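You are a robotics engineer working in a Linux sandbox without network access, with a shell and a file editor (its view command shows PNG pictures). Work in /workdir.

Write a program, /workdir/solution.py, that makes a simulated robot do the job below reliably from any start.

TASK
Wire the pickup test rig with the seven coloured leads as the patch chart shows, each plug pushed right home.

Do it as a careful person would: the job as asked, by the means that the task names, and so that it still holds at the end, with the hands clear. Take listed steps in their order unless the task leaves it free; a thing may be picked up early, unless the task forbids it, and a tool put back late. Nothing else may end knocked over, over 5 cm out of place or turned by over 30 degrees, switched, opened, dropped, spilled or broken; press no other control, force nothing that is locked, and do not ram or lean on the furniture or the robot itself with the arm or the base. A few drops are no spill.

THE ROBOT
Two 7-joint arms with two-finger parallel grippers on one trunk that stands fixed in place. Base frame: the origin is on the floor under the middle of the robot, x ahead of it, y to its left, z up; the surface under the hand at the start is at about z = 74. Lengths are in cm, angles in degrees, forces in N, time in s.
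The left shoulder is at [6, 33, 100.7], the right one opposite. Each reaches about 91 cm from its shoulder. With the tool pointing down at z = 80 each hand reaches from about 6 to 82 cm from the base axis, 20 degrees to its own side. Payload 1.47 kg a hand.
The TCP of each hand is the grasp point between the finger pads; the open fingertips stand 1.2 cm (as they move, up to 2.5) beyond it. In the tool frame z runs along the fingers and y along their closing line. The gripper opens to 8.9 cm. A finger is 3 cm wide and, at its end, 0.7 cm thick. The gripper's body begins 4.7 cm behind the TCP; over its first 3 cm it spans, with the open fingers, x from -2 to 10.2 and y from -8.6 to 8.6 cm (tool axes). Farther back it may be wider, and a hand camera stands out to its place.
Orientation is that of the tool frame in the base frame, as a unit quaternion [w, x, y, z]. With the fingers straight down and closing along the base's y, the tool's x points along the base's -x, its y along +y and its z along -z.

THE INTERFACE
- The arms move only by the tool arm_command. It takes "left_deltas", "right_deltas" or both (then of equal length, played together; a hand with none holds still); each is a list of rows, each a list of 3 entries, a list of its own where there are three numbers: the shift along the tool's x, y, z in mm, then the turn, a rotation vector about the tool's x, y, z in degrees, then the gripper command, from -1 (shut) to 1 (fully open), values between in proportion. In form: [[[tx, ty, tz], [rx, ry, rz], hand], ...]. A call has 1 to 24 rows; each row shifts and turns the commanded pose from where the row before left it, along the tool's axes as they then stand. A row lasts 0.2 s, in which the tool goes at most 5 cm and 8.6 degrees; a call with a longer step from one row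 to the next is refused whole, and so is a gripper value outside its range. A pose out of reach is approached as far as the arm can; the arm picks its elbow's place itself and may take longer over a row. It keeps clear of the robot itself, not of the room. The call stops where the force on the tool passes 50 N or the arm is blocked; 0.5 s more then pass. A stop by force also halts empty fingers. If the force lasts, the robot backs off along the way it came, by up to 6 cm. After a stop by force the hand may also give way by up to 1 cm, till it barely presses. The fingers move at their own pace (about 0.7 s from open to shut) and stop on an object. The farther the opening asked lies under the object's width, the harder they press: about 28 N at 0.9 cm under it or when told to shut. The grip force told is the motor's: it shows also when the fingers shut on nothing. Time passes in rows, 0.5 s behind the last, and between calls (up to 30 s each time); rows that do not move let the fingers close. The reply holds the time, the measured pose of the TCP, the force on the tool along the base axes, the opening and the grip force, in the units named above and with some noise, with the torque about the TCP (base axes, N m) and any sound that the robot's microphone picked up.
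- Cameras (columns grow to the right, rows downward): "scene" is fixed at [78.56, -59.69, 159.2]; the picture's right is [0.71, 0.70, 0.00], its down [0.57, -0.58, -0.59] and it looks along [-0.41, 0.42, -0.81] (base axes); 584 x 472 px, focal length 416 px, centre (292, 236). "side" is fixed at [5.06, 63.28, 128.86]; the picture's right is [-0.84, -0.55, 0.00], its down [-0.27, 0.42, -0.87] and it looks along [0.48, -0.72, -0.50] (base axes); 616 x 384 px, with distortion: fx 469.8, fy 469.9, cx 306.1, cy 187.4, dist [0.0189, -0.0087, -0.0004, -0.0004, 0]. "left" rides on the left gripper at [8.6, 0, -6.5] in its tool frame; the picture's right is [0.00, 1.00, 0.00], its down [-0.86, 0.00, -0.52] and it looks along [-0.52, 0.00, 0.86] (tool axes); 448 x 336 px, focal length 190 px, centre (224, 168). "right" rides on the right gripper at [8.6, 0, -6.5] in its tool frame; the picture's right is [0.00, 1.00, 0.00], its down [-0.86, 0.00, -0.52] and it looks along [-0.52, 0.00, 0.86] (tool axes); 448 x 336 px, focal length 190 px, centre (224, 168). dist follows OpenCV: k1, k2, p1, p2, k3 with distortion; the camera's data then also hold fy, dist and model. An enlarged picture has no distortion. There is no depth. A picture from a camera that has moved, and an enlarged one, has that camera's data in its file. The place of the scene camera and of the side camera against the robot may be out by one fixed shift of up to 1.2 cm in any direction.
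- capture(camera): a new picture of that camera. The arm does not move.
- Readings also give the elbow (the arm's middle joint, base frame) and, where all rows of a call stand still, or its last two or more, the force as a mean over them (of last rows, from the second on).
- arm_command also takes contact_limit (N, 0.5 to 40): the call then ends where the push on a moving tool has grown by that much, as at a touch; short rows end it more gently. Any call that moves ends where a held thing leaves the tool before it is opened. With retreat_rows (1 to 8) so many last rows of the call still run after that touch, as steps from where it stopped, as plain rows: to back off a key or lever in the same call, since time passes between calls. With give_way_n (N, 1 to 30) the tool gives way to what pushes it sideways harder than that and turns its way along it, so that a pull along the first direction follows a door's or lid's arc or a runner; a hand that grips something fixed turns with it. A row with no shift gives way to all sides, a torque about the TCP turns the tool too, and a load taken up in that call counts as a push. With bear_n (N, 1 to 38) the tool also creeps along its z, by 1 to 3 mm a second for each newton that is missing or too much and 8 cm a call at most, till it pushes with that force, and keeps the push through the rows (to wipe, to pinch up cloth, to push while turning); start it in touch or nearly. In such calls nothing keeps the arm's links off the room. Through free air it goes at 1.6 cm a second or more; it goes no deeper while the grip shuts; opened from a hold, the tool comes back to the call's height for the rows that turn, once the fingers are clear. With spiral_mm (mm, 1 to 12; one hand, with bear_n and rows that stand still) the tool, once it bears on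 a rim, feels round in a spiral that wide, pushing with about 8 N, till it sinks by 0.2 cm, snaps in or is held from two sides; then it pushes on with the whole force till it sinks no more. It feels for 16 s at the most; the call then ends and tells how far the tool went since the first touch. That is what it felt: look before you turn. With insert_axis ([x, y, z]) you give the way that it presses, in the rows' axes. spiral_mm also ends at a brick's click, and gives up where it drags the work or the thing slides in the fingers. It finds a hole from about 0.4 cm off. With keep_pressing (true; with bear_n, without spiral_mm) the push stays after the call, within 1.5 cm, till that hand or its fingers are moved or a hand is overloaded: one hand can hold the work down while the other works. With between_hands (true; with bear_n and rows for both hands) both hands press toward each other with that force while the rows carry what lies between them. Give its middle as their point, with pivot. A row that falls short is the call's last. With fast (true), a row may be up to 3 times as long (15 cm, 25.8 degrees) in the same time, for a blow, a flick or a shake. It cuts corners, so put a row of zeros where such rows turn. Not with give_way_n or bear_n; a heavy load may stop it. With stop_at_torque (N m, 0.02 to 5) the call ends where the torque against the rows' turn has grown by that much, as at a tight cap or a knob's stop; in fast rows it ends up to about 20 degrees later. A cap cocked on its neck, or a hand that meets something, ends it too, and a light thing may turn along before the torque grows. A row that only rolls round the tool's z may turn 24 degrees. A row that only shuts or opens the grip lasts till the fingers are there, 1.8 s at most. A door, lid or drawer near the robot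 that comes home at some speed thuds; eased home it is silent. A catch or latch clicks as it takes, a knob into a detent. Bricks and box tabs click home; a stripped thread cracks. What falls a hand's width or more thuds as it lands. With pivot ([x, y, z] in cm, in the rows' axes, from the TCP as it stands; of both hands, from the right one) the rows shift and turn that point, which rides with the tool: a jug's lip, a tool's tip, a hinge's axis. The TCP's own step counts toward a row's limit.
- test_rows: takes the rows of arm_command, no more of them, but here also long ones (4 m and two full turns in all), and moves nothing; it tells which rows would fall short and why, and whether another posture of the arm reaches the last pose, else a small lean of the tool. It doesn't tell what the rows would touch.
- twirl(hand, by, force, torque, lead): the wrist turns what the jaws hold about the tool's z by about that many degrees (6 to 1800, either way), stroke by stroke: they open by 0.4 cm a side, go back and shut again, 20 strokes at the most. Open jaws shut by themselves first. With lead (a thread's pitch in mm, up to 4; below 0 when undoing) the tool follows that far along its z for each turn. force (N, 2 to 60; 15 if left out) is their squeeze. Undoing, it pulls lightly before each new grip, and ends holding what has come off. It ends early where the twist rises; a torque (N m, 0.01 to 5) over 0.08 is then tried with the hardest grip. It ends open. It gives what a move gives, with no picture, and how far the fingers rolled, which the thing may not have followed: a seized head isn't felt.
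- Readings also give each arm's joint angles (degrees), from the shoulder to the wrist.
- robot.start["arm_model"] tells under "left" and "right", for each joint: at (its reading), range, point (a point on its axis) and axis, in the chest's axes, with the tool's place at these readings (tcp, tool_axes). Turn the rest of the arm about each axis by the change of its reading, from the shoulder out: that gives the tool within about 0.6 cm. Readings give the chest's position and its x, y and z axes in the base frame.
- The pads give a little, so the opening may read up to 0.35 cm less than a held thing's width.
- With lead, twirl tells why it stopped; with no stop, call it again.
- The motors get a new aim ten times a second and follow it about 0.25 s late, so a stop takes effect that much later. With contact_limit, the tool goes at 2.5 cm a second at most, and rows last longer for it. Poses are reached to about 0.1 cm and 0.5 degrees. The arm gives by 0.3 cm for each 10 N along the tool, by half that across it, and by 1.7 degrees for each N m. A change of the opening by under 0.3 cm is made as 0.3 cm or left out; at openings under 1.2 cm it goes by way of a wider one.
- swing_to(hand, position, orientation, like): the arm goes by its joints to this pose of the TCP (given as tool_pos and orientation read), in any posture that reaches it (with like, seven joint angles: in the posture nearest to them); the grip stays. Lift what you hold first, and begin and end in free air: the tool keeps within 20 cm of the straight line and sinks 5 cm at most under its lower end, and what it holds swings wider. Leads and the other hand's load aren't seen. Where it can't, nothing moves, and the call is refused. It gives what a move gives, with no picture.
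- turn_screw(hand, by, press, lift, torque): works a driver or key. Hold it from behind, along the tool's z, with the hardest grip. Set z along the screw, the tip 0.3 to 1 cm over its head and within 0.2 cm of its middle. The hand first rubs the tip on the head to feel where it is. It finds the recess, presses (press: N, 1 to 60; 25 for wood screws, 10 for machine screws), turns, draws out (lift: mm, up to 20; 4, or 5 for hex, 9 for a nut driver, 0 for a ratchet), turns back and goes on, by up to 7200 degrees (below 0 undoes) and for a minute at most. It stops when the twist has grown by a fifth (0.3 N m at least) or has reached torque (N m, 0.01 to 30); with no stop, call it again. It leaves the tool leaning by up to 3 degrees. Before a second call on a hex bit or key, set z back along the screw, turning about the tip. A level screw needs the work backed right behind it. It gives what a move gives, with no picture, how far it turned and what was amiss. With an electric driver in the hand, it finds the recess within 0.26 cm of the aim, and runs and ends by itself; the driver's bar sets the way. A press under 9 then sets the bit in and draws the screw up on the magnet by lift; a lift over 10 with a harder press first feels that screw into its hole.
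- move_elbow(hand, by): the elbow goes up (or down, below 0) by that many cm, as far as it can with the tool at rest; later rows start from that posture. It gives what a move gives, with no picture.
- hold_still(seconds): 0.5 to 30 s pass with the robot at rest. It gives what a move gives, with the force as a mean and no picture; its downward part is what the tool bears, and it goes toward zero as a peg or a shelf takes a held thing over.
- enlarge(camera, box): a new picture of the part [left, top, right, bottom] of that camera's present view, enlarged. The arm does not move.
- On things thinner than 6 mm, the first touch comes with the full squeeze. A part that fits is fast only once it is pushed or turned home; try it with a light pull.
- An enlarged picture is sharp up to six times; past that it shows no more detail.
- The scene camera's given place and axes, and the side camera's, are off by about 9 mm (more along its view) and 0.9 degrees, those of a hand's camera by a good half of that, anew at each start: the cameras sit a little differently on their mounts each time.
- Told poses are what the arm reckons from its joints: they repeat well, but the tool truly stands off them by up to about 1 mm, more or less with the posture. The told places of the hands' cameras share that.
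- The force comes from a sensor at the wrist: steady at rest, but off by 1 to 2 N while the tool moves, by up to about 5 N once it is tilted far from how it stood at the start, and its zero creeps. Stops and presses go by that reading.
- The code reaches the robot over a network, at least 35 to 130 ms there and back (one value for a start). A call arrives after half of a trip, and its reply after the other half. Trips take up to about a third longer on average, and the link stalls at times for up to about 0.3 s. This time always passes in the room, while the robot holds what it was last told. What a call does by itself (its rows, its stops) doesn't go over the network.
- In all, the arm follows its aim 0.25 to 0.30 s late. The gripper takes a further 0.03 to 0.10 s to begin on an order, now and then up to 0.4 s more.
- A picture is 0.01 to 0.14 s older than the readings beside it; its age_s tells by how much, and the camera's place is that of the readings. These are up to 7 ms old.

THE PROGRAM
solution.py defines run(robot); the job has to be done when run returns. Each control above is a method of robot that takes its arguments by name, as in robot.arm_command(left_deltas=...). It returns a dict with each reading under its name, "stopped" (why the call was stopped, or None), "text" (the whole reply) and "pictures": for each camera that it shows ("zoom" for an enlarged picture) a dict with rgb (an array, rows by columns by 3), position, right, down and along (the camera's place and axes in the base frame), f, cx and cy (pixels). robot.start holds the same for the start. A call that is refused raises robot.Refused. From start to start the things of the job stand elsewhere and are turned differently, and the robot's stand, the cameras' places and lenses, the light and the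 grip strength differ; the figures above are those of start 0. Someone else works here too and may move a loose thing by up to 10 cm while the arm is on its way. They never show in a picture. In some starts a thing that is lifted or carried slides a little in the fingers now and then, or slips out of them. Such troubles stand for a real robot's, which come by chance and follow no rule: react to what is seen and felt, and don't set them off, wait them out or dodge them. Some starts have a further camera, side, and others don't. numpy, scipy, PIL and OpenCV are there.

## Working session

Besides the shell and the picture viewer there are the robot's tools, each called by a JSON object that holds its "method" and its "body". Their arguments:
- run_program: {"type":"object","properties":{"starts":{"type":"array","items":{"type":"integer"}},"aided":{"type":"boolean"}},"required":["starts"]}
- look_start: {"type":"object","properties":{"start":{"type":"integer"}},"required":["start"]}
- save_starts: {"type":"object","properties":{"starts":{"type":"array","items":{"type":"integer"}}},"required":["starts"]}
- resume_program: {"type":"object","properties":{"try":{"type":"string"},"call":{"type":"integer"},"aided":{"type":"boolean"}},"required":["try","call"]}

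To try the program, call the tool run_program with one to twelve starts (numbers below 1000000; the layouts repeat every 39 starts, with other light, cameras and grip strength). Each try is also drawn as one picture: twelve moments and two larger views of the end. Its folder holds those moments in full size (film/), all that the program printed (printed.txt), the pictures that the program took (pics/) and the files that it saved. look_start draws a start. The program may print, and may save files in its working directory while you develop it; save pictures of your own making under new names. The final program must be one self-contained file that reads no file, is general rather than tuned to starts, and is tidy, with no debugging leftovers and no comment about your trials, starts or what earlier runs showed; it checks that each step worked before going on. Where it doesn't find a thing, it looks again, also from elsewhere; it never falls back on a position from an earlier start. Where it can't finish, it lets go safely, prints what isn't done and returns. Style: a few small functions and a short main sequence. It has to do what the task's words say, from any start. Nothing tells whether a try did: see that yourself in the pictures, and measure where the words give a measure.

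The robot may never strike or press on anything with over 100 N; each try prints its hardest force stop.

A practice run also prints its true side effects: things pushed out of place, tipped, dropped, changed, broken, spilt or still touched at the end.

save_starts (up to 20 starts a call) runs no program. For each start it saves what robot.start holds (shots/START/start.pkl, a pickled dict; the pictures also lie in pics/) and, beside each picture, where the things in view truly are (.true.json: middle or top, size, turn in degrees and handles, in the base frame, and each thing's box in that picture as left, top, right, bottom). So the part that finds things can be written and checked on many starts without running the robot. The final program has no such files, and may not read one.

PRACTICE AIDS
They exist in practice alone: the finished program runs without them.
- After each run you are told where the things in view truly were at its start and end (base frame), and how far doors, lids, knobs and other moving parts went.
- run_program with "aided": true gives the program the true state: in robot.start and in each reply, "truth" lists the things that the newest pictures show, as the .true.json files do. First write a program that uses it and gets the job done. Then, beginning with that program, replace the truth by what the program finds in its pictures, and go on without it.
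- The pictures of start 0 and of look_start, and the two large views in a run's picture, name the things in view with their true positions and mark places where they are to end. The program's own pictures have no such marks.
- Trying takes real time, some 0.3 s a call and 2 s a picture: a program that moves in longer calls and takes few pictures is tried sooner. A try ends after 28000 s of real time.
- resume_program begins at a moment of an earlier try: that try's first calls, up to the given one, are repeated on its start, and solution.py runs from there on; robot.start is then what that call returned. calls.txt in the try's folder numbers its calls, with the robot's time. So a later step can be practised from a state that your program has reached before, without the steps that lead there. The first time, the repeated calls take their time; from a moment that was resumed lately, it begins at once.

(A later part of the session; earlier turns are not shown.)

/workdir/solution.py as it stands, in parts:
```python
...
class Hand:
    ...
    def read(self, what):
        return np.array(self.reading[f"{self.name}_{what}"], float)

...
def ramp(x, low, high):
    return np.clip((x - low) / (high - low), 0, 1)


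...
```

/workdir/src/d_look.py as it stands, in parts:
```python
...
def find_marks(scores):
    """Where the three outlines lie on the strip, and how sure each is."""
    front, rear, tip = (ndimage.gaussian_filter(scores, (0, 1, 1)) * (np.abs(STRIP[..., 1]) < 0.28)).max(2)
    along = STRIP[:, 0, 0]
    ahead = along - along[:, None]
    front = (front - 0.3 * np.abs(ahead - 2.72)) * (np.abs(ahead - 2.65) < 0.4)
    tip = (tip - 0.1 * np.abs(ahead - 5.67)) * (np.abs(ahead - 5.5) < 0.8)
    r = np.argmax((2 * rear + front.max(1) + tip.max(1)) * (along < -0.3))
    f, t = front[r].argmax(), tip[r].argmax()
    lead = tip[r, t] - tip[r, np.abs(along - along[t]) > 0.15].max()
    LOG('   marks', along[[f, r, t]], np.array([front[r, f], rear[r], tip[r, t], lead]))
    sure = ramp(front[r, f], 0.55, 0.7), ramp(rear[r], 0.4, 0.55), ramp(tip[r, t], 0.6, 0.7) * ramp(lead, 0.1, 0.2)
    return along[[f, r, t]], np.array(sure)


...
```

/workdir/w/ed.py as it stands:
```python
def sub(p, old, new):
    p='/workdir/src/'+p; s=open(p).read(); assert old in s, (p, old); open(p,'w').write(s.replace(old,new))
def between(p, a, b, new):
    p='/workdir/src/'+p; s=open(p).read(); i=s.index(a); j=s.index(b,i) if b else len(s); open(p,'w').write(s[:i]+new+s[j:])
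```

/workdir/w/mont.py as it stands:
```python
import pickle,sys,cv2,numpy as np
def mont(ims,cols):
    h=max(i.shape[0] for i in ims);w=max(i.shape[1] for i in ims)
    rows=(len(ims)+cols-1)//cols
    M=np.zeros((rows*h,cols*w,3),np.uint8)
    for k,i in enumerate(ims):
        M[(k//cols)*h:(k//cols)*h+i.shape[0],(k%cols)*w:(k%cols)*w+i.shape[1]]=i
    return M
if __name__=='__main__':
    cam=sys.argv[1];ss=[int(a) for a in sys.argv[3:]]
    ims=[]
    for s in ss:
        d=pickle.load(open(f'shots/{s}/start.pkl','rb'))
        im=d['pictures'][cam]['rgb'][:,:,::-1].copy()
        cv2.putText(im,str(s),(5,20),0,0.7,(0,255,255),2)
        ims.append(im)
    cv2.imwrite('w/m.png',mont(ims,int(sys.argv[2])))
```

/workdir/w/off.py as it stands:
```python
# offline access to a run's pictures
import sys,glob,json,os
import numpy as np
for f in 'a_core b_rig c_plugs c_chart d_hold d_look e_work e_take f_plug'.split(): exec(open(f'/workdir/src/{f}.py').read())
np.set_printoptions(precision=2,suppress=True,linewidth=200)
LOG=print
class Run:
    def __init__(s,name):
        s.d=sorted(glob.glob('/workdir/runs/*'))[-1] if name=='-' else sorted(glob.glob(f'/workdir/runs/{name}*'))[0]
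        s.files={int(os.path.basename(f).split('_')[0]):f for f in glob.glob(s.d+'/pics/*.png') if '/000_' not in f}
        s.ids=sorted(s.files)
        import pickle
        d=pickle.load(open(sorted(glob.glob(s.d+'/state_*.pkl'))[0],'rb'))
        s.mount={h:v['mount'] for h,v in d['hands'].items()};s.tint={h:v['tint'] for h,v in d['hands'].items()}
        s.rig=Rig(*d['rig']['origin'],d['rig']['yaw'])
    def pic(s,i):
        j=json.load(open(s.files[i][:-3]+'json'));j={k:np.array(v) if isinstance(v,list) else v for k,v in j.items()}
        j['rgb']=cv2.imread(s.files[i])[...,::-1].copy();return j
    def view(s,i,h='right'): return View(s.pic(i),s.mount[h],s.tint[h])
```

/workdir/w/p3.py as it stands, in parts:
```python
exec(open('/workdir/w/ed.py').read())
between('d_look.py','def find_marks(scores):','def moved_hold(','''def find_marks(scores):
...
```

```bash
cd /workdir && cat src/b_rig.py src/c_plugs.py src/c_chart.py; cat w/build.sh w/lg.sh
```

```text
# ---------------------------------------------------------------- the rig

# Sockets in the rig's frame: the selector's row, then the pickups' row and the meter.
PITCH, ROW_GAP, RIG_HEIGHT = 5.0, 6.2, 3.83
SOCKETS = {name: (0.0, -PITCH * i, 0.0) for i, name in enumerate(["1", "2", "3", "4", "5", "6", "OUT"])}
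SOCKETS.update({name: (ROW_GAP, -PITCH * i, 0.0) for i, name in enumerate("ABCDEF")})
SOCKETS["IN"] = (ROW_GAP, -34.7, 0.0)
SOCKET_PLAN = np.array(list(SOCKETS.values()))
# Its parts as (near, far, right, left, top): selector, board, pickups, meter.
BLOCKS = [(-3.6, 1.7, -32.4, 2.3, 0), (2.9, 16.7, -28.4, 3.3, 0), (9.7, 16.7, -28.4, 3.6, 1.8),
          (2.2, 12.4, -38.0, -31.2, 0)]


class Rig:
    def __init__(self, x, y, z, yaw):
        self.origin, self.yaw, self.axes = np.array([x, y, z]), yaw, turn(UP, yaw)
        self.table = z - RIG_HEIGHT
        self.seated = {}                            # socket: colour of the plug in it

    def at(self, local):
        return self.origin + np.asarray(local, float) @ self.axes.T

    def local(self, points):
        return (points - self.origin) @ self.axes

    def socket(self, name):
        return self.at(SOCKETS[name])

    def clearance(self, points):
        """How far each point is from the rig and the plugs in it."""
        plugs = [(x - 0.6, x + 0.6, y - 0.6, y + 0.6, 3.6) for x, y, _ in map(SOCKETS.get, self.seated)]
        x, y, z = np.moveaxis(self.local(points), -1, 0)
        return np.min([np.max([near - x, x - far, right - y, y - left, z - top], 0)
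                       for near, far, right, left, top in BLOCKS + plugs], 0)


def ring_scores(view, points, cell):
    """How much darker each point is than a socket's ring about it: all round, and on average."""
    image = view.sample(view.rgb[..., 2].astype(np.float32), points)
    n = int(0.7 / cell)
    dx, dy = np.mgrid[-n:n + 1, -n:n + 1] * cell
    radius, angle = np.hypot(dx, dy), np.arctan2(dy, dx)
    ring = (radius > 0.42) & (radius < 0.62)
    masks = [radius < 0.22] + [ring & (np.cos(angle - k * np.pi / 4) > 0.9) for k in range(8)]
    hole, *sectors = [cv2.filter2D(image, -1, (m / m.sum()).astype(np.float32)) for m in masks]
    mean = np.mean(sectors, 0)
    return (np.min(sectors, 0) - hole) / (mean + 10), mean - hole


def spot_rig(view, top):
    """The rig whose sockets best match the rings in a wide view, or None."""
    cell = 0.1
    points = grid(np.r_[view.position[:2] + [8, 0], top], (30, 45), cell)
    score = ndimage.maximum_filter(np.clip(ring_scores(view, points, cell)[0], 0, 0.3), 7)[::2, ::2]
    points, best = points[::2, ::2], (0, None)
    for yaw in np.arange(-15, 15.1, 1):
        offsets = np.round((SOCKET_PLAN @ turn(UP, yaw).T)[:, :2] / (2 * cell)).astype(int)
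        total = cv2.blur(sum(np.roll(score, -o, (0, 1)) for o in offsets) / len(offsets), (3, 3))
        at = np.unravel_index(total.argmax(), total.shape)
        if total[at] > best[0]:
            best = (total[at], Rig(*points[at], yaw))
    return best[1] if best[0] > 0.12 else None


def find_ring(view, expected, reach):
    """The middle of the socket that shows within reach of where it is expected, or None."""
    cell = 0.04
    points = grid(expected, reach + 0.8, cell)
    pixels = view.project(points[[0, 0, -1, -1], [0, -1, 0, -1]])
    score, contrast = (s[20:-20, 20:-20] for s in ring_scores(view, points, cell))
    a, b = np.unravel_index(score.argmax(), score.shape)
    if score[a, b] < 0.2 or pixels.min() < 0 or np.any(pixels > view.rgb.shape[1::-1]):
        return None
    near = np.hypot(*(np.indices(score.shape) - np.reshape([a, b], (2, 1, 1)))) * cell < 0.25
    weight = np.maximum(contrast - 0.7 * contrast[a, b], 0) * near
    return np.tensordot(weight, points[20:-20, 20:-20], 2) / weight.sum()


def socket_pixels(view, rig, reach):
    """(index, pixel) of each socket that shows and keeps its place among the others."""
    places = rig.at(SOCKET_PLAN)
    rings = [(i, ring) for i, ring in enumerate(find_ring(view, place, reach) for place in places) if ring is not None]
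    usual = np.median([ring - places[i] for i, ring in rings] or [0], 0)
    return [(i, view.project(ring)) for i, ring in rings if np.linalg.norm(ring - places[i] - usual) < 0.5 + reach / 4]


def fit_mount(views, rig):
    """The camera's mounting error and the rig's pose that explain several views of the sockets."""
    x = np.r_[np.zeros(6), rig.origin, rig.yaw]
    for reach in (1.6, 0.4):
        seen = [(v.picture, socket_pixels(View(v.picture, x[:6]), Rig(*x[6:]), reach)) for v in views]
        seen = [(picture, *map(np.array, zip(*found))) for picture, found in seen if len(found) >= 6]
        if len(seen) < 4:
            raise Setback("too few views of the sockets")

        def misfit(x):
            places = Rig(*x[6:]).at(SOCKET_PLAN)
            errors = [View(picture, x[:6]).project(places[index]) - pixels for picture, index, pixels in seen]
            own = [(e - 0.88 * e.mean(0)).ravel() for e in errors]      # the arm's own error shifts a whole view
            return 4 * np.concatenate(own + [0.7 * x[:6], [4 * (x[8] - WORK_HEIGHT - RIG_HEIGHT)]])

        x = least_squares(misfit, x, loss="soft_l1").x
    if np.median(np.abs(misfit(x))) > 3:
        raise Setback("the views of the sockets disagree")
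    return x[:6], Rig(*x[6:])


# ---------------------------------------------------------------- finding plugs

# A plug along its axis, from the middle of its barrel.
BARREL, RADIUS, TIP, RELIEF = 1.3, 0.69, 4.3, -2.3
# Each lead's colour over the bench's: logarithms of the ratios in red, green and blue.
SHADES = {"red": (-0.01, -0.65, -0.49), "blue": (-0.85, -0.41, 0.26), "yellow": (0.15, 0.15, -0.8),
          "green": (-0.77, -0.05, -0.23), "white": (0.16, 0.29, 0.51), "orange": (0.17, -0.16, -0.5),
          "purple": (-0.33, -0.59, 0.24)}
Plug = namedtuple("Plug", "centre axis")


def ramp(x, low, high):
    return np.clip((x - low) / (high - low), 0, 1)


def split_light(logs):
    light = np.mean(logs, -1, keepdims=True)
    return logs - light, light


def log_image(rgb):
    return np.log(cv2.GaussianBlur(rgb.astype(np.float32), (0, 0), 0.7) + 8)


def over_bench(rgb, tint):
    """A picture's hue and lightness against the bench's, whose hue is about tint."""
    hue, light = split_light(log_image(rgb))
    for _ in range(2):
        bench = np.linalg.norm(hue - tint, axis=2) < 0.08
        if bench.mean() > 0.03:
            tint = np.median(hue[bench], 0)
    light = light[..., 0]
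    usual = np.percentile(light[bench] if bench.mean() > 0.03 else light, 60)
    weight = (bench & (np.abs(light - usual) < 0.35)).astype(np.float32)
    level = ((cv2.blur(light * weight, (61, 61)) + 0.05 * usual) / (cv2.blur(weight, (61, 61)) + 0.05))
    return hue - tint, light - level


def likeness(hue, light, colour, bounce):
    """From 0 to 1, how much each pixel has this colour when that much of its light comes off the bench."""
    own, white = (split_light(np.array(SHADES[name]))[0] for name in (colour, "white"))
    wanted = own - bounce * white * (colour != "white")
    along = hue @ wanted / (wanted @ wanted)
    across = np.linalg.norm(hue - along[..., None] * wanted, axis=2) / np.linalg.norm(wanted)
    pure = ramp(across / np.maximum(along, 0.6), 0.5, 0.27)
    if colour == "white":                           # told from grey by its lightness
        return pure * ramp(along, 0.14, 0.34) * ramp(light - 0.65 * along, -0.95, -0.7)
    grey = max(white @ wanted / (wanted @ wanted), 0)
    return pure * ramp(along, 0.2 + 0.8 * grey, 0.7 + 0.3 * grey) * ramp(light, -2.2, -1.85)


def plug_maps(view, colour, standing=False):
    """Per pixel: is it the barrel's colour, is it black, is it anything but bench, may it be the barrel."""
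    hue, light = over_bench(view.rgb, view.tint)
    barrel = np.max([likeness(hue, light, colour, bounce) for bounce in ((0, 1) if standing else (0,))], 0)
    black = ramp(light, -0.3, -0.8) * (1 - barrel)
    thing = ramp(np.linalg.norm(hue, axis=2) + 0.3 * np.abs(light), 0.08, 0.2)
    maybe = barrel
    if standing and colour == "white":              # its side takes on the bench's hue
        strength = np.linalg.norm(hue, axis=2)
        maybe = np.maximum(barrel, ramp(strength - 0.4 * light, 0.03, 0.1) * ramp(strength, 0.35, 0.2) * ramp(light, -1.1, -0.8))
    return np.dstack([barrel, black, thing, maybe]).astype(np.float32)


ALONG, ACROSS = np.mgrid[-3.1:5:0.14, -1.12:1.13:0.14]


def plug_misfit(view, maps, plug):
    """What a view shows about a plug less what it should: barrel, cord, strain relief and pin."""
    ray = unit(plug.centre - view.position)
    side = np.cross(plug.axis, ray)
    sine = max(np.linalg.norm(side), 0.2)
    seen = view.sample(maps, plug.centre + ALONG[..., None] * plug.axis + ACROSS[..., None] * side / sine)
    cap = np.sqrt(np.maximum(RADIUS ** 2 - ACROSS ** 2, 0)) * (plug.axis @ ray) / sine
    ends = np.where(ALONG * cap < 0, np.where(np.abs(ACROSS) > 0.35, np.abs(cap), 0), np.abs(cap))

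    def inside(distance):
        return ramp(distance, -0.15, 0.15)

    barrel = inside(RADIUS - np.abs(ACROSS)) * inside(BARREL + ends - np.abs(ALONG))
    relief = inside(0.3 - np.abs(ACROSS)) * inside(-BARREL - ends - 0.1 - ALONG) * inside(ALONG - RELIEF - 0.1)
    pin = inside(0.32 - np.abs(ACROSS)) * inside(TIP - ALONG)
    near_pin = (ALONG > BARREL + ends + 0.2) & (np.abs(ACROSS) < 0.7)
    cord = (ALONG < RELIEF - 0.3) & (np.abs(ACROSS) < 0.2)
    telling = (np.abs(ALONG) < 2.3) * (1 - 0.7 * near_pin * pin) + 0.7 * (cord | (ALONG >= 2.3) & (pin == 0) & near_pin)
    lead = barrel + cord
    return ((seen[..., 0] * (1 - lead) + (seen[..., 3] - 1) * lead) * telling, (seen[..., 1] - 1) * relief * 1.4,
            (seen[..., 2] - pin) * near_pin * 0.5 * (1 - abs(plug.axis[2])))   # an upright pin mirrors the bench


def plug_cost(sights, plug):
    return np.mean([sum(np.sum(m ** 2) for m in plug_misfit(*sight, plug)) for sight in sights]) / 183


def fit_plug(sights, guess, slides, swings):
    """The pose that best explains the views, shifted from guess along slides and with its axis bent along swings."""
    def posed(x):
        bend = x[len(slides):] @ swings / 3
        return Plug(guess.centre + x[:len(slides)] @ slides + bend * BARREL / 2, unit(guess.axis + bend))

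    def misfit(x):
        return np.concatenate([m.ravel() for sight in sights for m in plug_misfit(*sight, posed(x))] + [x])

    x = np.zeros(len(slides) + len(swings))
    for _ in range(12):
        jac = np.stack([(misfit(x + d) - misfit(x - d)) / 0.1 for d in 0.05 * np.eye(len(x))], 1)
        change = np.linalg.lstsq(jac, -misfit(x), rcond=None)[0]
        x += min((change * k for k in (0.5, 1, 2, 4)), key=lambda c: np.sum(misfit(x + c) ** 2))
        if np.abs(change).max() < 0.005:
            break
    return posed(x)


def find_plugs(views, colour, centre, half, heights, hanging=False):
    """The plugs of a colour that the views agree on, the best match first."""
    sights = [(view, plug_maps(view, colour, hanging)) for view in views]
    layers, scores = np.stack([grid(np.r_[centre[:2], z], half, 0.25) for z in heights]), []
    for view, maps in sights:
        size = 0.35 * view.f / np.linalg.norm(view.position - centre)
        blob = cv2.GaussianBlur(maps[..., 0], (0, 0), size) - cv2.GaussianBlur(maps[..., 0], (0, 0), 4 * size)
        scores.append([view.sample(blob, layer) for layer in layers])
    rises = (-1, -1.7, -4) if hanging else (0, -0.6, -1.7)
    axes = [unit(heading(a) + UP * rise) for rise in rises for a in range(0, 360, 20)] + [-UP]
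    found = []
    for at in peaks(np.mean(scores, 0), 9, 0.28)[:8]:
        guess = min((Plug(layers[at], axis) for axis in axes), key=lambda p: plug_cost(sights, p))
        if plug_cost(sights, guess) < 0.8:
            swings = frame(guess.axis, np.array([0.1, 0.2, 1]))[:, :2].T
            found.append(fit_plug(sights, guess, np.eye(3), swings))
            if not hanging:
                found.append(fit_plug(sights, Plug(found[-1].centre, -found[-1].axis), np.eye(3), swings))
    found, plugs = sorted(((plug_cost(sights, plug), plug) for plug in found), key=lambda f: f[0]), []
    for cost, plug in found:
        if cost < min(0.28, found[0][0] + 0.1) and all(np.linalg.norm(plug.centre - other.centre) > 1.2 for other in plugs):
            plugs.append(plug)
            LOG('   found', colour, round(cost, 2), plug.centre, plug.axis)
    if hanging and found and not plugs: LOG('   best only', round(found[0][0], 2))
    return plugs


# ---------------------------------------------------------------- the chart

# On the sheet, from the middle of its foot: the dot of each socket, and the panels as (left, right, low, high, shade).
DOTS = {name: (4.53 * i - 17, height) for names, height in ((list("123456") + ["OUT"], 8), ("ABCDEF", 19))
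        for i, name in enumerate(names)} | {"IN": (16.85, 8)}
PANELS = [(-19.4, 8.3, 17.9, 26, (-0.13, -0.32, -0.67)), (-19.5, 12.8, 3.5, 9.7, (-0.38, -0.31, -0.25)),
          (14.1, 19.7, 3.2, 14.7, (-0.78, -0.52, -0.33))]


def spot_dots(view, rig):
    """The likeliest places of the dots on the sheet that leans behind the rig."""
    u, v = np.mgrid[-20.5:20.5:0.25, 2:27:0.25]
    template = sum(((u > left) & (u < right) & (v > low) & (v < high))[..., None] * np.float32(shade)
                   for left, right, low, high, shade in PANELS)
    image = log_image(view.rgb)
    image -= np.median(image, (0, 1))
    plane, found = np.moveaxis(np.mgrid[-38:38:0.25, 1:28:0.25], 0, -1), []
    for x, yaw in product(np.arange(17, 36, 0.5), np.arange(-20, 21, 2)):
        foot, axes = rig.at([x, -17, -RIG_HEIGHT]), np.array([[0, -1, 0], [0.5, 0, 0.866]]) @ turn(UP, rig.yaw + yaw).T
        scores = cv2.matchTemplate(view.sample(image, foot + plane @ axes), template, cv2.TM_CCOEFF_NORMED)
        _, score, _, at = cv2.minMaxLoc(scores)
        found.append((score, foot + (plane[at[::-1]] - [u.min(), v.min()] + list(DOTS.values())) @ axes))
    return [dots for score, dots in sorted(found, key=lambda f: -f[0])[:30] if score > 0.35]


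def chart_wiring(view, rig):
    """(colour, selector's socket, other socket) for each lead, or None if the view leaves doubt."""
    image, shades, names = log_image(view.rgb), np.array(list(SHADES.values())), list(DOTS)
    for dots in spot_dots(view, rig):
        seen = view.sample(image, dots[None])[0]
        misses = np.linalg.norm((seen - seen.mean(0))[:, None] - (shades - shades.mean(0)), axis=2).reshape(2, 7, 7)
        near, far = (list(linear_sum_assignment(row)[1]) for row in misses)
        if max(misses[0, range(7), near].max(), misses[1, range(7), far].max()) < 0.45:
            LOG('   chart', rig.local(dots[3]), misses[0, range(7), near].max().round(2), misses[1, range(7), far].max().round(2))
            return [(list(SHADES)[colour], names[near.index(colour)], names[7 + i]) for i, colour in enumerate(far)]
    return None


def read_chart(hand, rig):
    for x, y, distance, slant in [(26, -17, 42, 0.6), (20, -17, 40, 0.5), (32, -17, 46, 0.7), (26, -25, 42, 0.8), (26, -9, 42, 0.8)]:
        view = hand.look_from(rig.at([x, y, 2]), distance, (slant, 0), 1.4, (0, 20, -20))
        wiring = view and chart_wiring(view, rig)
        if wiring:
            return wiring
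    raise Setback("the chart cannot be read")
cd /workdir; cat src/a_core.py src/b_rig.py src/c_plugs.py src/c_chart.py src/d_hold.py src/d_look.py src/e_work.py src/e_take.py src/f_plug.py src/y_debug.py src/z_main.py ${1:+src/$1.py} > solution.py; python3 -c "import ast;ast.parse(open('solution.py').read())"
cd /workdir; for d in runs/$1_*; do echo "#### $d"; grep -v "${2:-found\|TRUTH\|refit\|SAVED\|chart\|ring 2\|push.*snap\|push 15\|^\[}" $d/log.txt | sed 's/array//g; s/  */ /g' | cut -c1-${3:-170}; done
```

```bash
cd /workdir && python3 - <<'E'
exec(open('/workdir/w/ed.py').read())
sub('d_look.py', "ramp(front[r, f], 0.55, 0.7), ramp(rear[r], 0.4, 0.55), ramp(tip[r, t], 0.6, 0.7)", "ramp(front[r, f], 0.65, 0.74), ramp(rear[r], 0.4, 0.55), ramp(tip[r, t], 0.7, 0.78)")
E
sh w/build.sh; wc -l solution.py; cp -r src w/src_050
```

```text
1369 solution.py
```

{"method": "run_program", "body": {"starts": [65,66,67,89,99,102]}}

```text
start 65: the program ran to its end; ended at 1633 s after 1050 calls; force stops 0; side effects: none; picture: runs/050_start65/film.png
truly, at the start (base frame, cm): green patch lead middle [40.6, 27.1, 74.2]; green plug middle [49.4, 31.7, 74.7], turned -75.0 degrees; green plug middle [50.5, 27.7, 74.7], turned -75.0 degrees; red patch lead middle [40.0, 16.8, 74.2]; red plug middle [49.6, 19.5, 74.7], turned -87.0 degrees; red plug middle [49.9, 15.3, 74.7], turned -87.0 degrees; white patch lead middle [70.7, 33.8, 74.3]; white plug middle [61.0, 30.9, 74.7], turned 125.0 degrees; white plug middle [63.5, 27.5, 74.7], turned 125.0 degrees; purple patch lead middle [71.9, 15.2, 74.3]; purple plug middle [63.7, 20.2, 74.7], turned 63.0 degrees; purple plug middle [61.8, 16.4, 74.7], turned 63.0 degrees; blue patch lead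 middle [42.8, -36.3, 74.3]; blue plug middle [51.9, -32.2, 74.7], turned -77.0 degrees; blue plug middle [52.8, -36.3, 74.7], turned -77.0 degrees; orange patch lead middle [44.1, -49.4, 74.3]
truly, at the end (base frame, cm): green patch lead middle [64.8, 1.4, 83.5]; green plug middle [64.2, -6.2, 78.1], turned 166.0 degrees; green plug middle [58.0, 3.8, 78.1], turned 39.0 degrees; red patch lead middle [58.5, 7.5, 80.8]; red plug middle [64.2, 8.8, 78.1], turned 168.0 degrees; red plug middle [58.0, -1.2, 78.1], turned 40.0 degrees; white patch lead middle [63.1, -16.4, 81.1]; white plug middle [64.2, -11.2, 78.1], turned -177.0 degrees; white plug middle [58.0, -16.2, 78.1], turned 7.0 degrees; purple patch lead middle [63.2, -19.7, 84.4]; purple plug middle [58.0, -21.2, 78.1], turned 61.0 degrees; purple plug middle [64.2, -25.9, 78.1], turned 175.0 degrees; blue patch lead middle [58.6, 2.6, 81.3]; blue plug middle [58.0, 8.8, 78.1], turned 17.0 degrees; blue plug middle [64.2, 3.8, 78.1], turned -172.0 degrees; orange patch lead middle [64.1, -10.2, 86.1]

start 66: the program ran to its end; ended at 1898 s after 1154 calls; force stops 0; side effects: none; picture: runs/050_start66/film.png
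truly, at the start (base frame, cm): green patch lead middle [34.4, 24.2, 74.3]; green plug middle [44.2, 22.6, 74.7], turned -112.0 degrees; green plug middle [42.6, 18.7, 74.7], turned -112.0 degrees; red patch lead middle [25.1, 7.8, 74.2]; red plug middle [34.8, 10.0, 74.7], turned -89.0 degrees; red plug middle [34.9, 5.8, 74.7], turned -89.0 degrees; white patch lead middle [66.4, 15.6, 74.3]; white plug middle [57.0, 19.0, 74.7], turned 82.0 degrees; white plug middle [56.4, 14.9, 74.7], turned 82.0 degrees; purple patch lead middle [70.3, 6.7, 74.3]; purple plug middle [61.3, 10.7, 74.7], turned 78.0 degrees; purple plug middle [60.4, 6.6, 74.7], turned 78.0 degrees; blue patch lead middle [24.6, -38.5, 74.2]; blue plug middle [34.0, -35.1, 74.7], turned -82.0 degrees; blue plug middle [34.5, -39.2, 74.7], turned -82.0 degrees; orange patch lead middle [39.9, -53.6, 74.3]
truly, at the end (base frame, cm): green patch lead middle [49.7, -8.6, 83.1]; green plug middle [49.2, -16.2, 78.1], turned 171.0 degrees; green plug middle [43.0, -6.3, 78.1], turned 37.0 degrees; red patch lead middle [43.5, -3.0, 80.9]; red plug middle [49.2, -1.2, 78.1], turned 171.0 degrees; red plug middle [43.0, -11.2, 78.1], turned 37.0 degrees; white patch lead middle [48.2, -26.3, 81.1]; white plug middle [49.2, -21.3, 78.4], turned -171.0 degrees; white plug middle [43.0, -26.2, 78.1], turned 21.0 degrees; purple patch lead middle [48.8, -30.1, 84.4]; purple plug middle [43.0, -31.3, 78.1], turned 39.0 degrees; purple plug middle [49.2, -35.9, 78.1], turned 170.0 degrees; blue patch lead middle [44.4, -7.5, 81.5]; blue plug middle [43.0, -1.2, 78.1], turned 13.0 degrees; blue plug middle [49.2, -6.3, 78.1], turned -166.0 degrees; orange patch lead middle [49.1, -20.2, 86.1]

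start 67: the program ran to its end; ended at 1722 s after 1064 calls; force stops 0; side effects: none; picture: runs/050_start67/film.png
truly, at the start (base frame, cm): green patch lead middle [41.4, 33.7, 74.3]; green plug middle [50.9, 36.5, 74.7], turned -86.0 degrees; green plug middle [51.2, 32.3, 74.7], turned -86.0 degrees; red patch lead middle [40.4, 22.5, 74.3]; red plug middle [49.5, 26.7, 74.7], turned -78.0 degrees; red plug middle [50.4, 22.6, 74.7], turned -78.0 degrees; white patch lead middle [76.0, 40.1, 74.3]; white plug middle [66.7, 36.7, 74.7], turned 122.0 degrees; white plug middle [68.9, 33.2, 74.7], turned 121.0 degrees; purple patch lead middle [74.0, 28.0, 74.3]; purple plug middle [64.1, 26.9, 74.7], turned 108.0 degrees; purple plug middle [65.4, 23.0, 74.7], turned 108.0 degrees; blue patch lead middle [34.9, -21.6, 74.2]; blue plug middle [43.2, -16.2, 74.7], turned -69.0 degrees; blue plug middle [44.7, -20.1, 74.7], turned -69.0 degrees; orange patch lead middle [51.3, -37.5, 74.3]
truly, at the end (base frame, cm): green patch lead middle [59.7, 6.3, 84.0]; green plug middle [59.2, -1.2, 78.1], turned 168.0 degrees; green plug middle [53.0, 8.8, 78.1], turned 44.0 degrees; red patch lead middle [53.6, 12.5, 80.7]; red plug middle [59.2, 13.8, 78.1], turned 169.0 degrees; red plug middle [53.0, 3.8, 78.1], turned 40.0 degrees; white patch lead middle [58.2, -11.4, 81.2]; white plug middle [59.2, -6.2, 78.1], turned -168.0 degrees; white plug middle [53.0, -11.2, 78.1], turned 17.0 degrees; purple patch lead middle [58.9, -15.1, 84.3]; purple plug middle [53.0, -16.3, 78.1], turned 40.0 degrees; purple plug middle [59.2, -20.9, 78.1], turned 169.0 degrees; blue patch lead middle [53.6, 7.5, 81.5]; blue plug middle [53.0, 13.8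, 78.1], turned 12.0 degrees; blue plug middle [59.2, 8.8, 78.1], turned -165.0 degrees; orange patch lead middle [59.1, -5.2, 86.1]

start 89: the program ran to its end; ended at 1704 s after 1047 calls; force stops 0; side effects: none; picture: runs/050_start89/film.png
truly, at the start (base frame, cm): green patch lead middle [26.6, 36.1, 74.3]; green plug middle [35.5, 40.5, 74.7], turned -76.0 degrees; green plug middle [36.5, 36.4, 74.7], turned -76.0 degrees; red patch lead middle [27.0, 28.9, 74.3]; red plug middle [36.5, 31.9, 74.7], turned -84.0 degrees; red plug middle [36.9, 27.8, 74.7], turned -84.0 degrees; white patch lead middle [57.3, 42.7, 74.3]; white plug middle [47.4, 42.7, 74.7], turned 102.0 degrees; white plug middle [48.3, 38.6, 74.7], turned 102.0 degrees; purple patch lead middle [64.6, 26.2, 74.3]; purple plug middle [56.1, 30.4, 74.7], turned 67.0 degrees; purple plug middle [54.5, 26.6, 74.7], turned 67.0 degrees; blue patch lead middle [25.8, -29.4, 74.3]; blue plug middle [32.3, -21.8, 74.7], turned -53.0 degrees; blue plug middle [34.9, -25.1, 74.7], turned -53.0 degrees; orange patch lead middle [32.1, -38.6, 74.3]
truly, at the end (base frame, cm): green patch lead middle [44.8, 11.3, 83.7]; green plug middle [44.2, 3.8, 78.1], turned 169.0 degrees; green plug middle [38.0, 13.7, 78.1], turned 39.0 degrees; red patch lead middle [38.5, 17.4, 80.6]; red plug middle [44.2, 18.8, 78.1], turned 171.0 degrees; red plug middle [38.0, 8.8, 78.1], turned 40.0 degrees; white patch lead middle [43.2, -6.4, 81.1]; white plug middle [44.2, -1.2, 78.1], turned -165.0 degrees; white plug middle [38.0, -6.2, 78.1], turned 20.0 degrees; purple patch lead middle [42.9, -9.5, 84.0]; purple plug middle [38.0, -11.3, 78.1], turned 60.0 degrees; purple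 plug middle [44.2, -15.9, 78.1], turned 172.0 degrees; blue patch lead middle [38.6, 12.5, 81.2]; blue plug middle [38.0, 18.8, 78.1], turned 15.0 degrees; blue plug middle [44.2, 13.8, 78.1], turned -170.0 degrees; orange patch lead middle [44.1, -0.3, 86.2]

start 99: the program ran to its end; ended at 1712 s after 1071 calls; force stops 0; side effects: none; picture: runs/050_start99/film.png
truly, at the start (base frame, cm): green patch lead middle [39.7, 42.7, 74.3]; green plug middle [49.3, 40.0, 74.7], turned -118.0 degrees; green plug middle [47.3, 36.3, 74.7], turned -118.0 degrees; red patch lead middle [36.4, 29.6, 74.3]; red plug middle [46.2, 31.0, 74.7], turned -94.0 degrees; red plug middle [46.0, 26.8, 74.7], turned -94.0 degrees; white patch lead middle [71.6, 44.0, 74.3]; white plug middle [61.7, 44.4, 74.7], turned 100.0 degrees; white plug middle [62.4, 40.3, 74.7], turned 99.0 degrees; purple patch lead middle [68.8, 30.9, 74.3]; purple plug middle [59.6, 34.7, 74.7], turned 79.0 degrees; purple plug middle [58.8, 30.6, 74.7], turned 79.0 degrees; blue patch lead middle [36.8, -22.4, 74.3]; blue plug middle [44.1, -15.6, 74.7], turned -59.0 degrees; blue plug middle [46.2, -19.2, 74.7], turned -59.0 degrees; orange patch lead middle [36.0, -36.4, 74.2]
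truly, at the end (base frame, cm): green patch lead middle [59.5, 11.4, 84.2]; green plug middle [59.2, 3.8, 78.1], turned 171.0 degrees; green plug middle [53.0, 13.7, 78.1], turned 36.0 degrees; red patch lead middle [58.2, 11.1, 81.0]; red plug middle [53.0, 8.8, 78.1], turned 19.0 degrees; red plug middle [59.2, 18.8, 78.1], turned -169.0 degrees; white patch lead middle [58.0, -6.3, 81.1]; white plug middle [59.2, -1.2, 78.1], turned -173.0 degrees; white plug middle [53.0, -6.2, 78.2], turned 29.0 degrees; purple patch lead middle [56.2, -13.9, 87.5]; purple plug middle [59.2, -15.9, 78.1], turned -166.0 degrees; purple plug middle [53.0, -11.2, 78.1], turned 20.0 degrees; blue patch lead middle [59.9, 19.0, 83.7]; blue plug middle [59.2, 13.8, 78.1], turned 174.0 degrees; blue plug middle [53.0, 18.8, 78.1], turned 38.0 degrees; orange patch lead middle [59.0, -0.3, 86.1]

start 102: the program ran to its end; ended at 1677 s after 1065 calls; force stops 0; side effects: none; picture: runs/050_start102/film.png
truly, at the start (base frame, cm): green patch lead middle [46.6, 17.9, 74.3]; green plug middle [56.2, 20.7, 74.7], turned -86.0 degrees; green plug middle [56.5, 16.6, 74.7], turned -86.0 degrees; red patch lead middle [42.2, 4.3, 74.3]; red plug middle [50.5, 9.7, 74.7], turned -69.0 degrees; red plug middle [52.0, 5.8, 74.7], turned -69.0 degrees; white patch lead middle [85.1, 16.5, 74.3]; white plug middle [75.5, 19.2, 74.7], turned 86.0 degrees; white plug middle [75.3, 15.0, 74.7], turned 86.0 degrees; purple patch lead middle [75.7, 11.8, 74.3]; purple plug middle [65.7, 13.3, 74.7], turned 100.0 degrees; purple plug middle [66.4, 9.2, 74.7], turned 100.0 degrees; blue patch lead middle [48.5, -44.8, 74.3]; blue plug middle [58.5, -44.0, 74.7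], turned -97.0 degrees; blue plug middle [57.9, -48.1, 74.7], turned -97.0 degrees; orange patch lead middle [51.8, -54.6, 74.3]
truly, at the end (base frame, cm): green patch lead middle [64.3, -8.7, 84.8]; green plug middle [64.2, -16.2, 78.1], turned 171.0 degrees; green plug middle [58.0, -6.3, 78.1], turned 38.0 degrees; red patch lead middle [58.7, -2.6, 80.7]; red plug middle [64.2, -1.2, 78.1], turned 170.0 degrees; red plug middle [58.0, -11.2, 78.1], turned 38.0 degrees; white patch lead middle [63.2, -26.2, 81.0]; white plug middle [64.2, -21.3, 78.1], turned -168.0 degrees; white plug middle [58.0, -26.2, 78.1], turned 22.0 degrees; purple patch lead middle [59.9, -37.5, 81.9]; purple plug middle [64.2, -35.9, 78.1], turned 46.0 degrees; purple plug middle [58.0, -31.2, 78.1], turned -14.0 degrees; blue patch lead middle [64.5, -1.6, 85.7]; blue plug middle [64.2, -6.2, 78.1], turned 168.0 degrees; blue plug middle [58.0, -1.2, 78.1], turned 44.0 degrees; orange patch lead middle [63.9, -20.5, 86.3]
```

```bash
cd /workdir; sh w/lg.sh 050 "found\|TRUTH\|refit\|SAVED\|chart\|ring 2\|push.*snap\|push 15\|^\[\|marks\|hold \|probes 1 \|tip \|pick\|hangs" 200; cat runs/050_*/printed.txt | head -30
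```

```text
#### runs/050_start102
== red 3 A 07:02:17
 ring 1 [ 0.02 0.04 -0. ] -0.0 [0. 0. 0.]
== blue 1 B 07:04:46
 ring 1 [ 0.05 0.06 -0. ] -0.0 [0. 0. 0.]
 caught left [ 2.1 -2.3 0.3] [-0.18 -0.02 -4.28] stopped in row 17 (left hand):
 caught left [ 2.2 -2. -0.8] [-1.82 -0.08 -7.25] stopped in row 11 (left hand):
== yellow 5 C 07:07:21
 ring 1 [-0.04 0.04 -0. ] -0.0 [0. 0. 0.]
== green 2 D 07:09:33
 ring unseen
== white 6 E 07:11:44
 probes 4 [[-0.23,0.17,-0.09],[0.03,0.13,-0.22],[0.01,-0.03,-0.21],[0.12,0.08,-1.14]]
 caught right [-0.7 4. -0.4] [-0.22 0.15 -5.62] stopped in row 22 (right hand)
 ring 1 [-0.02 0.03 -0. ] -0.0 [0. 0. 0.]
== orange 4 F 07:14:35
 probes 3 [[-0.15,0.17,-0.25],[-0.37,0.09,-0.07],[-0.09,0.07,-1.11]]
 ring 1 [0.02 0.01 0. ] -0.0 [0. 0. 0.]
== purple OUT IN 07:16:55
 best only 0.57
 ring 1 [-0.01 0.01 0. ] -0.0 [0. 0. 0.]
 probes 2 [[-0.2,-0.12,-0.33],[-0.03,-0.13,-1.12]]
END 14 1673.1
#### runs/050_start65
== red 3 A 07:02:17
 ring 1 [ 0.02 0.04 -0. ] -0.0 [0. 0. 0.]
== blue 1 B 07:04:43
 push 19 -0.21 [ 0. -1.7 18.4] 1.41 
 ring 1 [ 0.03 -0.01 0. ] -0.0 [0. 0. 0.]
 caught left [ 2.5 -3.2 -1.1] [-0.17 -0.02 -4.64] stopped in row 19 (left hand):
 caught left [ 2.2 -2.7 -1.9] [-1.76 0.06 -7.43] stopped in row 11 (left hand):
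== yellow 5 C 07:07:21
 ring 1 [ 0.02 0.04 -0. ] -0.0 [0. 0. 0.]
== green 2 D 07:09:44
 ring unseen
 caught left [ 2.7 -0.7 -2.9] [ 0.34 0.09 -2.62] stopped in row 12 (left hand):
 caught left [ 3. 1.4 -6.5] [-0.38 0.14 -2.61] stopped in row 4 (left hand): 
== white 6 E 07:12:01
 ring 1 [ 0.05 -0.04 -0. ] -0.0 [0. 0. 0.]
 ring 1 [0.07 0.07 0. ] -0.0 [0. 0. 0.]
== orange 4 F 07:14:10
 ring 1 [ 0.03 0.02 -0. ] -0.0 [0. 0. 0.]
== purple OUT IN 07:16:11
 ring 1 [ 0.07 0.09 -0. ] -0.0 [0. 0. 0.]
END 14 1629.1
#### runs/050_start66
== red 3 A 07:02:31
 push 19 -0.2 [ 0.9 1.1 18.6] 1.4 
== blue 1 B 07:04:51
 probes 3 [[-0.19,0.0,-0.33],[-0.03,-0.06,-0.19],[-0.31,-0.07,-1.13]]
 push 19 -0.26 [-0.2 1.2 19.3] 1.4 
 caught left [ 3. -3.1 0.8] [-0.18 -0.07 -4.7 ] stopped in row 19 (left hand):
 caught left [ 3.1 -2.5 -0.3] [-1.78 -0.04 -7.45] stopped in row 10 (left hand):
== yellow 5 C 07:07:39
 probes 3 [[-0.22,-0.04,-0.25],[-0.37,-0.1,-0.13],[-0.09,-0.08,-1.15]]
== green 2 D 07:10:07
 push 19 -0.83 [-0.3 0.5 11.2] 1.36 
 ring unseen
 push 19 -0.7 [ 1.3 0.9 14.4] 1.4 
 push 23 -0.17 [ 0.8 1.1 22.8] 1.4 
== white 6 E 07:12:32
 push 19 -0.74 [-1.9 -0.4 19.2] 1.4 
 push 23 -0.14 [-1. 0.5 20.8] 1.4 
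 probes 2 [[-0.2,-0.03,-0.12],[0.04,-0.12,-1.14]]
== orange 4 F 07:15:37
== purple OUT IN 07:17:48
 push 19 -0.1 [ 0.1 0.4 18.5] 1.36 
END 14 1894.0
#### runs/050_start67
== red 3 A 07:02:14
 ring 1 [ 0.05 0.01 -0. ] -0.0 [0. 0. 0.]
 probes 3 [[-0.03,0.02,-0.26],[-0.3,-0.03,-0.07],[0.07,-0.03,-1.16]]
 push 19 -0.77 [ 1.8 -0.9 8.9] 1.37 
== blue 1 B 07:04:48
 probes 4 [[-0.02,0.03,-0.02],[-0.29,-0.04,0.06],[-0.0,-0.14,-0.06],[0.17,-0.07,-1.04]]
 ring 1 [-0.12 0.18 0. ] -0.0 [0. 0. 0.]
 push 19 -0.98 [ 1. -1.1 9.5] 1.4 
 caught left [ 1.8 -3.2 0. ] [-0.13 0.04 -4.27] stopped in row 17 (left hand):
 caught left [ 2.3 -3. -0.9] [-1.78 -0.14 -7.38] stopped in row 12 (left hand):
== yellow 5 C 07:07:30
 ring 1 [-0.01 0.01 0. ] -0.0 [0. 0. 0.]
== green 2 D 07:09:39
 ring 1 [ 0.1 -0.03 -0. ] -0.0 [0. 0. 0.]
 ring 1 [-0.03 0.13 0. ] -0.0 [0. 0. 0.]
 probes 5 [[-0.17,-0.01,-0.22],[-0.02,-0.03,-0.17],[-0.39,-0.06,0.01],[-0.15,-0.12,-0.14],[-0.13,0.04,-1.01]]
 push 19 -0.12 [-1. 0.8 18.8] 1.4 
 caught left [ 1.3 -1.1 -2.5] [ 0.06 -0.01 -2.66] stopped in row 12 (left hand):
== white 6 E 07:12:06
 ring 1 [ 0.1 -0.08 0. ] -0.0 [0. 0. 0.]
 probes 3 [[-0.01,-0.1,-0.32],[0.22,-0.08,-0.16],[-0.23,-0.04,-0.71]]
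 push 19 -0.97 [ 0.2 -1.5 11.6] 1.4 
 probes 3 [[-0.12,-0.08,-0.3],[-0.26,0.01,-0.16],[-0.05,-0.05,-1.12]]
== orange 4 F 07:14:25
 probes 3 [[0.09,-0.08,-0.01],[-0.2,-0.06,0.13],[0.21,-0.1,-0.98]]
 ring 1 [-0.13 0.26 0. ] -0.0 [0. 0. 0.]
 probes 2 [[-0.15,-0.07,-0.13],[-0.06,-0.04,-0.98]]
 push 19 -0.85 [ 0. -0.4 11.5] 1.37 
== purple OUT IN 07:16:44
 ring 1 [ 0.05 0.31 -0. ] -0.0 [0. 0. 0.]
END 14 1717.0
#### runs/050_start89
== red 3 A 07:02:30
== blue 1 B 07:04:57
 caught left [ 1.8 -2.7 0. ] [-0.11 -0.12 -4.39] stopped in row 18 (left hand):
 caught left [ 1.7 -2.2 -1. ] [-1.66 -0.17 -7.19] stopped in row 11 (left hand):
== yellow 5 C 07:07:36
 probes 2 [[-0.16,-0.02,-0.25],[-0.03,-0.08,-1.11]]
== green 2 D 07:09:54
 push 19 -0.88 [ 0.3 0.2 10.6] 1.4 
 ring 1 [0.06 0.14 0. ] -0.0 [0. 0. 0.]
 caught left [ 1.1 -0.7 -2.4] [ 0.14 0.03 -2.55] stopped in row 12 (left hand):
== white 6 E 07:12:13
 caught right [-1.2 3. 0.3] [-0.08 0.15 -5.77] stopped in row 23 (right hand)
 push 19 -0.98 [ 0. 0.2 10.5] 1.4 
== orange 4 F 07:14:30
== purple OUT IN 07:16:37
 push 19 -0.96 [ 0.1 -0.7 11.8] 1.36 
 probes 2 [[-0.19,0.08,-0.17],[0.0,0.06,-1.1]]
END 14 1698.7
#### runs/050_start99
== red 3 A 07:02:19
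 ring 1 [-0.07 0.07 -0. ] -0.0 [0. 0. 0.]
== blue 1 B 07:04:41
 caught right [-0.8 1.8 -1.2] [ 0. 0.17 -1.34] stopped in row 8 (right hand):
 push 19 -0.62 [3.3 0.4 9.2] 1.4 
== yellow 5 C 07:07:14
 probes 2 [[-0.16,-0.23,-0.21],[-0.06,-0.2,-1.09]]
== green 2 D 07:09:38
 push 19 -0.18 [-0.1 -0.2 18. ] 1.36 
 push 19 -0.12 [ 0.4 0.7 18.5] 1.4 
== white 6 E 07:11:56
== orange 4 F 07:14:02
== purple OUT IN 07:16:12
 ring 1 [-0.12 0.09 0. ] -0.0 [0. 0. 0.]
 probes 3 [[-0.07,-0.19,-0.13],[0.07,-0.18,-0.01],[-0.21,-0.18,-0.9]]
 stuck -1.1277427412610734 -0.04829410007744535
 retry 
 ring 1 [-0.11 0.13 -0. ] -0.0 [0. 0. 0.]
 probes 2 [[-0.17,-0.21,-0.46],[-0.16,-0.19,-1.04]]
 push 19 -0.8 [ 2.6 -0.2 12.6] 1.36 
END 14 1707.4
```

```bash
cd /workdir && awk '/== white/,/== orange/' runs/050_start66/log.txt | cut -c1-220;  awk '/== white/,/== orange/' runs/050_start99/log.txt | cut -c1-220
```

```text
== white 6 E 07:12:32
SAVED 1078.7
   found white 0.15 [58.1  18.97 74.83] [-0.99  0.14  0.03]
   found white 0.15 [57.53 14.83 74.83] [-0.99  0.13  0.02]
   found white 0.13 [57.99 18.89 74.75] [-0.99  0.14  0.04]
   found white 0.14 [57.43 14.73 74.75] [-0.99  0.14  0.04]
 pick left -0.2 [14.6  16.04 -3.14] [-0.99  0.14  0.  ] [1. 0. 0.] [-0. -0. -1.]
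   refit 0.07 [-0.01 -0.04 -0.01] [-0.   -0.01 -0.  ]
   found white 0.06 [33.9  -3.5  80.39] [ 0.06  0.08 -1.  ]
 hangs right [ 0.53 -0.98  0.06] [ 0.06  0.08 -1.  ] 90 0
   marks [ 1.33 -1.38  4.25] [0.68 0.8  0.96 0.42]
   hold right [-0.12  0.05  0.02  0.12]
   found white 0.05 [33.68  2.12 80.99] [-0.11  0.   -0.99]
 hangs left [ 0.32 -0.35  0.67] [-0.11  0.   -0.99] 90 0
   marks [ 1.35 -1.43  4.25] [0.67 0.62 0.96 0.43]
   hold left [-0.19 -0.03  0.   -0.01]
   marks [ 1.33 -1.38  4.25] [0.49 0.66 0.71 0.25]
   hold right [-0.11  0.02  0.01  0.05]
   ring 2 [-0.09 -0.05 -0.  ] 0.06 [0.04 0.03 0.  ]
   probes 1 [[-0.11,0.1,-1.15]]
   push 15 -0.88 [-0.1 -0.2 11.6] 1.4 
   push 19 -0.74 [-1.9 -0.4 19.2] 1.4 
   push 23 -0.14 [-1.   0.5 20.8] 1.4 
   push 27 -0.12 [-1.4  0.3 27.4] 1.4 snap
   tip right E -90 [-0.13  0.11 -2.91] [-31.  16.  32. 134.  49.  44.  50.]
   marks [ 1.55 -1.12  4.38] [0.59 0.88 0.95 0.4 ]
   hold left [0.08 0.09 0.04 0.25]
   ring 2 [ 0.04 -0.    0.  ] -0.0 [-0.    0.05 -0.  ]
   probes 2 [[-0.2,-0.03,-0.12],[0.04,-0.12,-1.14]]
   push 15 -0.84 [-0.8  0.7 14.3] 1.36 
   push 19 -1.07 [ 2.6 -3.1 10.4] 1.36 snap
   tip left 6 120 [-0.03 -0.07 -3.05] [ 59.  40.   4. 106.  30.  -6. 150.]
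== orange 4 F 07:15:37
== white 6 E 07:11:56
SAVED 1029.2
   found white 0.1 [62.77 44.64 74.86] [-0.99 -0.16  0.04]
   found white 0.1 [63.45 40.52 74.85] [-0.99 -0.17  0.04]
 pick left 0.5 [10.42 21.89 -3.14] [-0.99 -0.17  0.  ] [1. 0. 0.] [-0.  0. -1.]
   refit 0.09 [ 0.27 -0.1  -0.09] [-0.  0. -0.]
   found white 0.05 [44.41 -3.53 80.41] [ 0.04  0.06 -1.  ]
 hangs right [ 0.92 -1.04  0.07] [ 0.04  0.06 -1.  ] 90 0
   marks [ 1.38 -1.35  4.3 ] [0.54 0.7  0.91 0.38]
   hold right [-0.06  0.06  0.02  0.14]
   found white 0.05 [43.36  2.22 80.76] [-0.11 -0.01 -0.99]
 hangs left [-0.14 -0.29  0.42] [-0.11 -0.01 -0.99] 90 0
   marks [ 1.42 -1.33  4.35] [0.69 0.7  0.93 0.34]
   hold left [-0.06 -0.04  0.02  0.03]
   marks [ 1.38 -1.38  4.28] [0.57 0.73 0.69 0.19]
   hold right [-0.07 -0.   -0.   -0.  ]
   ring 2 [-0.09  0.02  0.  ] 0.05 [ 0.04  0.03 -0.  ]
   probes 1 [[-0.07,-0.02,-1.09]]
   push 15 -0.9 [-2.5 -1.5 15. ] 1.4 
   push 19 -1.07 [-2.7 -1.4 18.4] 1.4 snap
   tip right E -90 [-0.07 -0.   -3.02] [-21.  45.  49. 109.  16.  26.  90.]
   marks [ 1.42 -1.3   4.33] [0.46 0.85 0.96 0.39]
   hold left [-0.04  0.05  0.02  0.12]
   ring 2 [ 0.2   0.11 -0.  ] -0.18 [-0.11  0.01  0.  ]
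   probes 1 [[-0.03,-0.17,-0.95]]
   push 15 -0.86 [-0.1  0.9 14.2] 1.4 
   push 19 -1.07 [ 2.7 -1.4  9.9] 1.4 snap
   tip left 6 120 [ 0.03 -0.17 -2.87] [-109.  -32.  147.  116.  102.   25.   74.]
== orange 4 F 07:14:02
```

```bash
cd /workdir && cat w/ms.py; cat w/mi.py; cat w/t_red.py; ls runs/050_start66 runs/050_start66/film; ls runs/050_start66/pics | wc -l; grep -n "snap\|bear" runs/050_start66/calls.txt | head -5; head -5 runs/050_start66/calls.txt
```

```text
# montage of scene-camera snaps (and optionally others) of a run: ms.py RUN cols width slice [all]
import sys,glob,os,json
sys.path.insert(0,'/workdir/w')
from mont import *
d=sorted(glob.glob('/workdir/runs/*'))[-1] if sys.argv[1]=='-' else sorted(glob.glob(f'/workdir/runs/{sys.argv[1]}*'))[0]
cols=int(sys.argv[2]);W=int(sys.argv[3])
fs=sorted([f for f in glob.glob(d+'/pics/*.png') if '/000_' not in f],key=lambda f:int(os.path.basename(f).split('_')[0]))
if len(sys.argv)<6:fs=[f for f in fs if json.load(open(f[:-3]+'json')).get('position',[0,0,999])[2]>140] 
n=len(fs);fs=eval('fs['+sys.argv[4]+']');ims=[]
for f in fs:
    im=cv2.imread(f);im=cv2.resize(im,(W,int(im.shape[0]*W/im.shape[1])),interpolation=cv2.INTER_AREA)
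    cv2.putText(im,os.path.basename(f)[:-4],(3,14),0,0.5,(0,255,255),1);ims.append(im)
cv2.imwrite('/workdir/w/m.png',mont(ims,cols));print(d,n)
# montage of given picture numbers: mi.py RUN cols width a-b,c,...
import sys,glob,os
sys.path.insert(0,'/workdir/w')
from mont import *
d=sorted(glob.glob('/workdir/runs/*'))[-1] if sys.argv[1]=='-' else sorted(glob.glob(f'/workdir/runs/{sys.argv[1]}*'))[0]
cols=int(sys.argv[2]);W=int(sys.argv[3]);ims=[]
fs=sorted(glob.glob(d+'/pics/*.png'),key=lambda f:int(os.path.basename(f).split('_')[0]))
for r in sys.argv[4].split(','):
    a,b=(r.split('-')*2)[:2]
    for f in fs:
        if int(a)<=int(os.path.basename(f).split('_')[0])<=int(b):
            im=cv2.imread(f);im=cv2.resize(im,(W,int(im.shape[0]*W/im.shape[1])),interpolation=cv2.INTER_AREA)
            cv2.putText(im,os.path.basename(f)[:-4],(3,14),0,0.5,(0,255,255),1);ims.append(im)
cv2.imwrite('/workdir/w/m.png',mont(ims,cols));print(d,len(ims))
exec(open('/workdir/w/off.py').read())
sys.path.insert(0,'/workdir/w')
from mont import *
R=Run(sys.argv[1]);s=sys.argv[2];ims=[]
p=R.rig.socket(s)
for i in R.ids:
    if i<int(sys.argv[3]): continue
    j=json.load(open(R.files[i][:-3]+'json'))
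    if 'position' not in j or j['position'][2]>140: continue
    h='right' if j['along'][1]>0 else 'left'
    v=R.view(i,h);ray=p+UP-v.position;d=np.linalg.norm(ray);u=v.project(p+UP)
    if ray@v.axes[:,2]<0 or not(30<u[0]<418 and 30<u[1]<306) or ray[2]/d<-0.8: continue
    side=unit(np.cross(ray,UP));Z,X=np.mgrid[5:-1.5:-0.03,-1.8:1.8:0.03]
    im=v.sample(v.rgb,p+Z[...,None]*UP+X[...,None]*side)[...,::-1].copy()
    for z in (0,2.6): im[int((5-z)/0.03),:15]=(0,255,0)
    cv2.putText(im,'%d %d'%(i,np.degrees(np.arcsin(-ray[2]/d))),(2,12),0,0.45,(0,255,255),1);ims.append(im)
cv2.imwrite('/workdir/w/m.png',mont(ims,13));print(len(ims))
runs/050_start66:
calls.txt
film
film.png
log.txt
pics
printed.txt
solution.py
state_1078.7.pkl
state_1436.9.pkl
state_1644.5.pkl
state_299.4.pkl
state_581.2.pkl
state_74.3.pkl
state_859.2.pkl

runs/050_start66/film:
00_0s.png
01_50s.png
02_108s.png
03_177s.png
04_278s.png
05_432s.png
06_670s.png
07_830s.png
08_1027s.png
09_1272s.png
10_1565s.png
11_1898s.png
468
1 1.2 s arm_command
2 4.2 s swing_to
3 5.2 s arm_command
4 9.4 s swing_to
5 9.6 s test_rows
```

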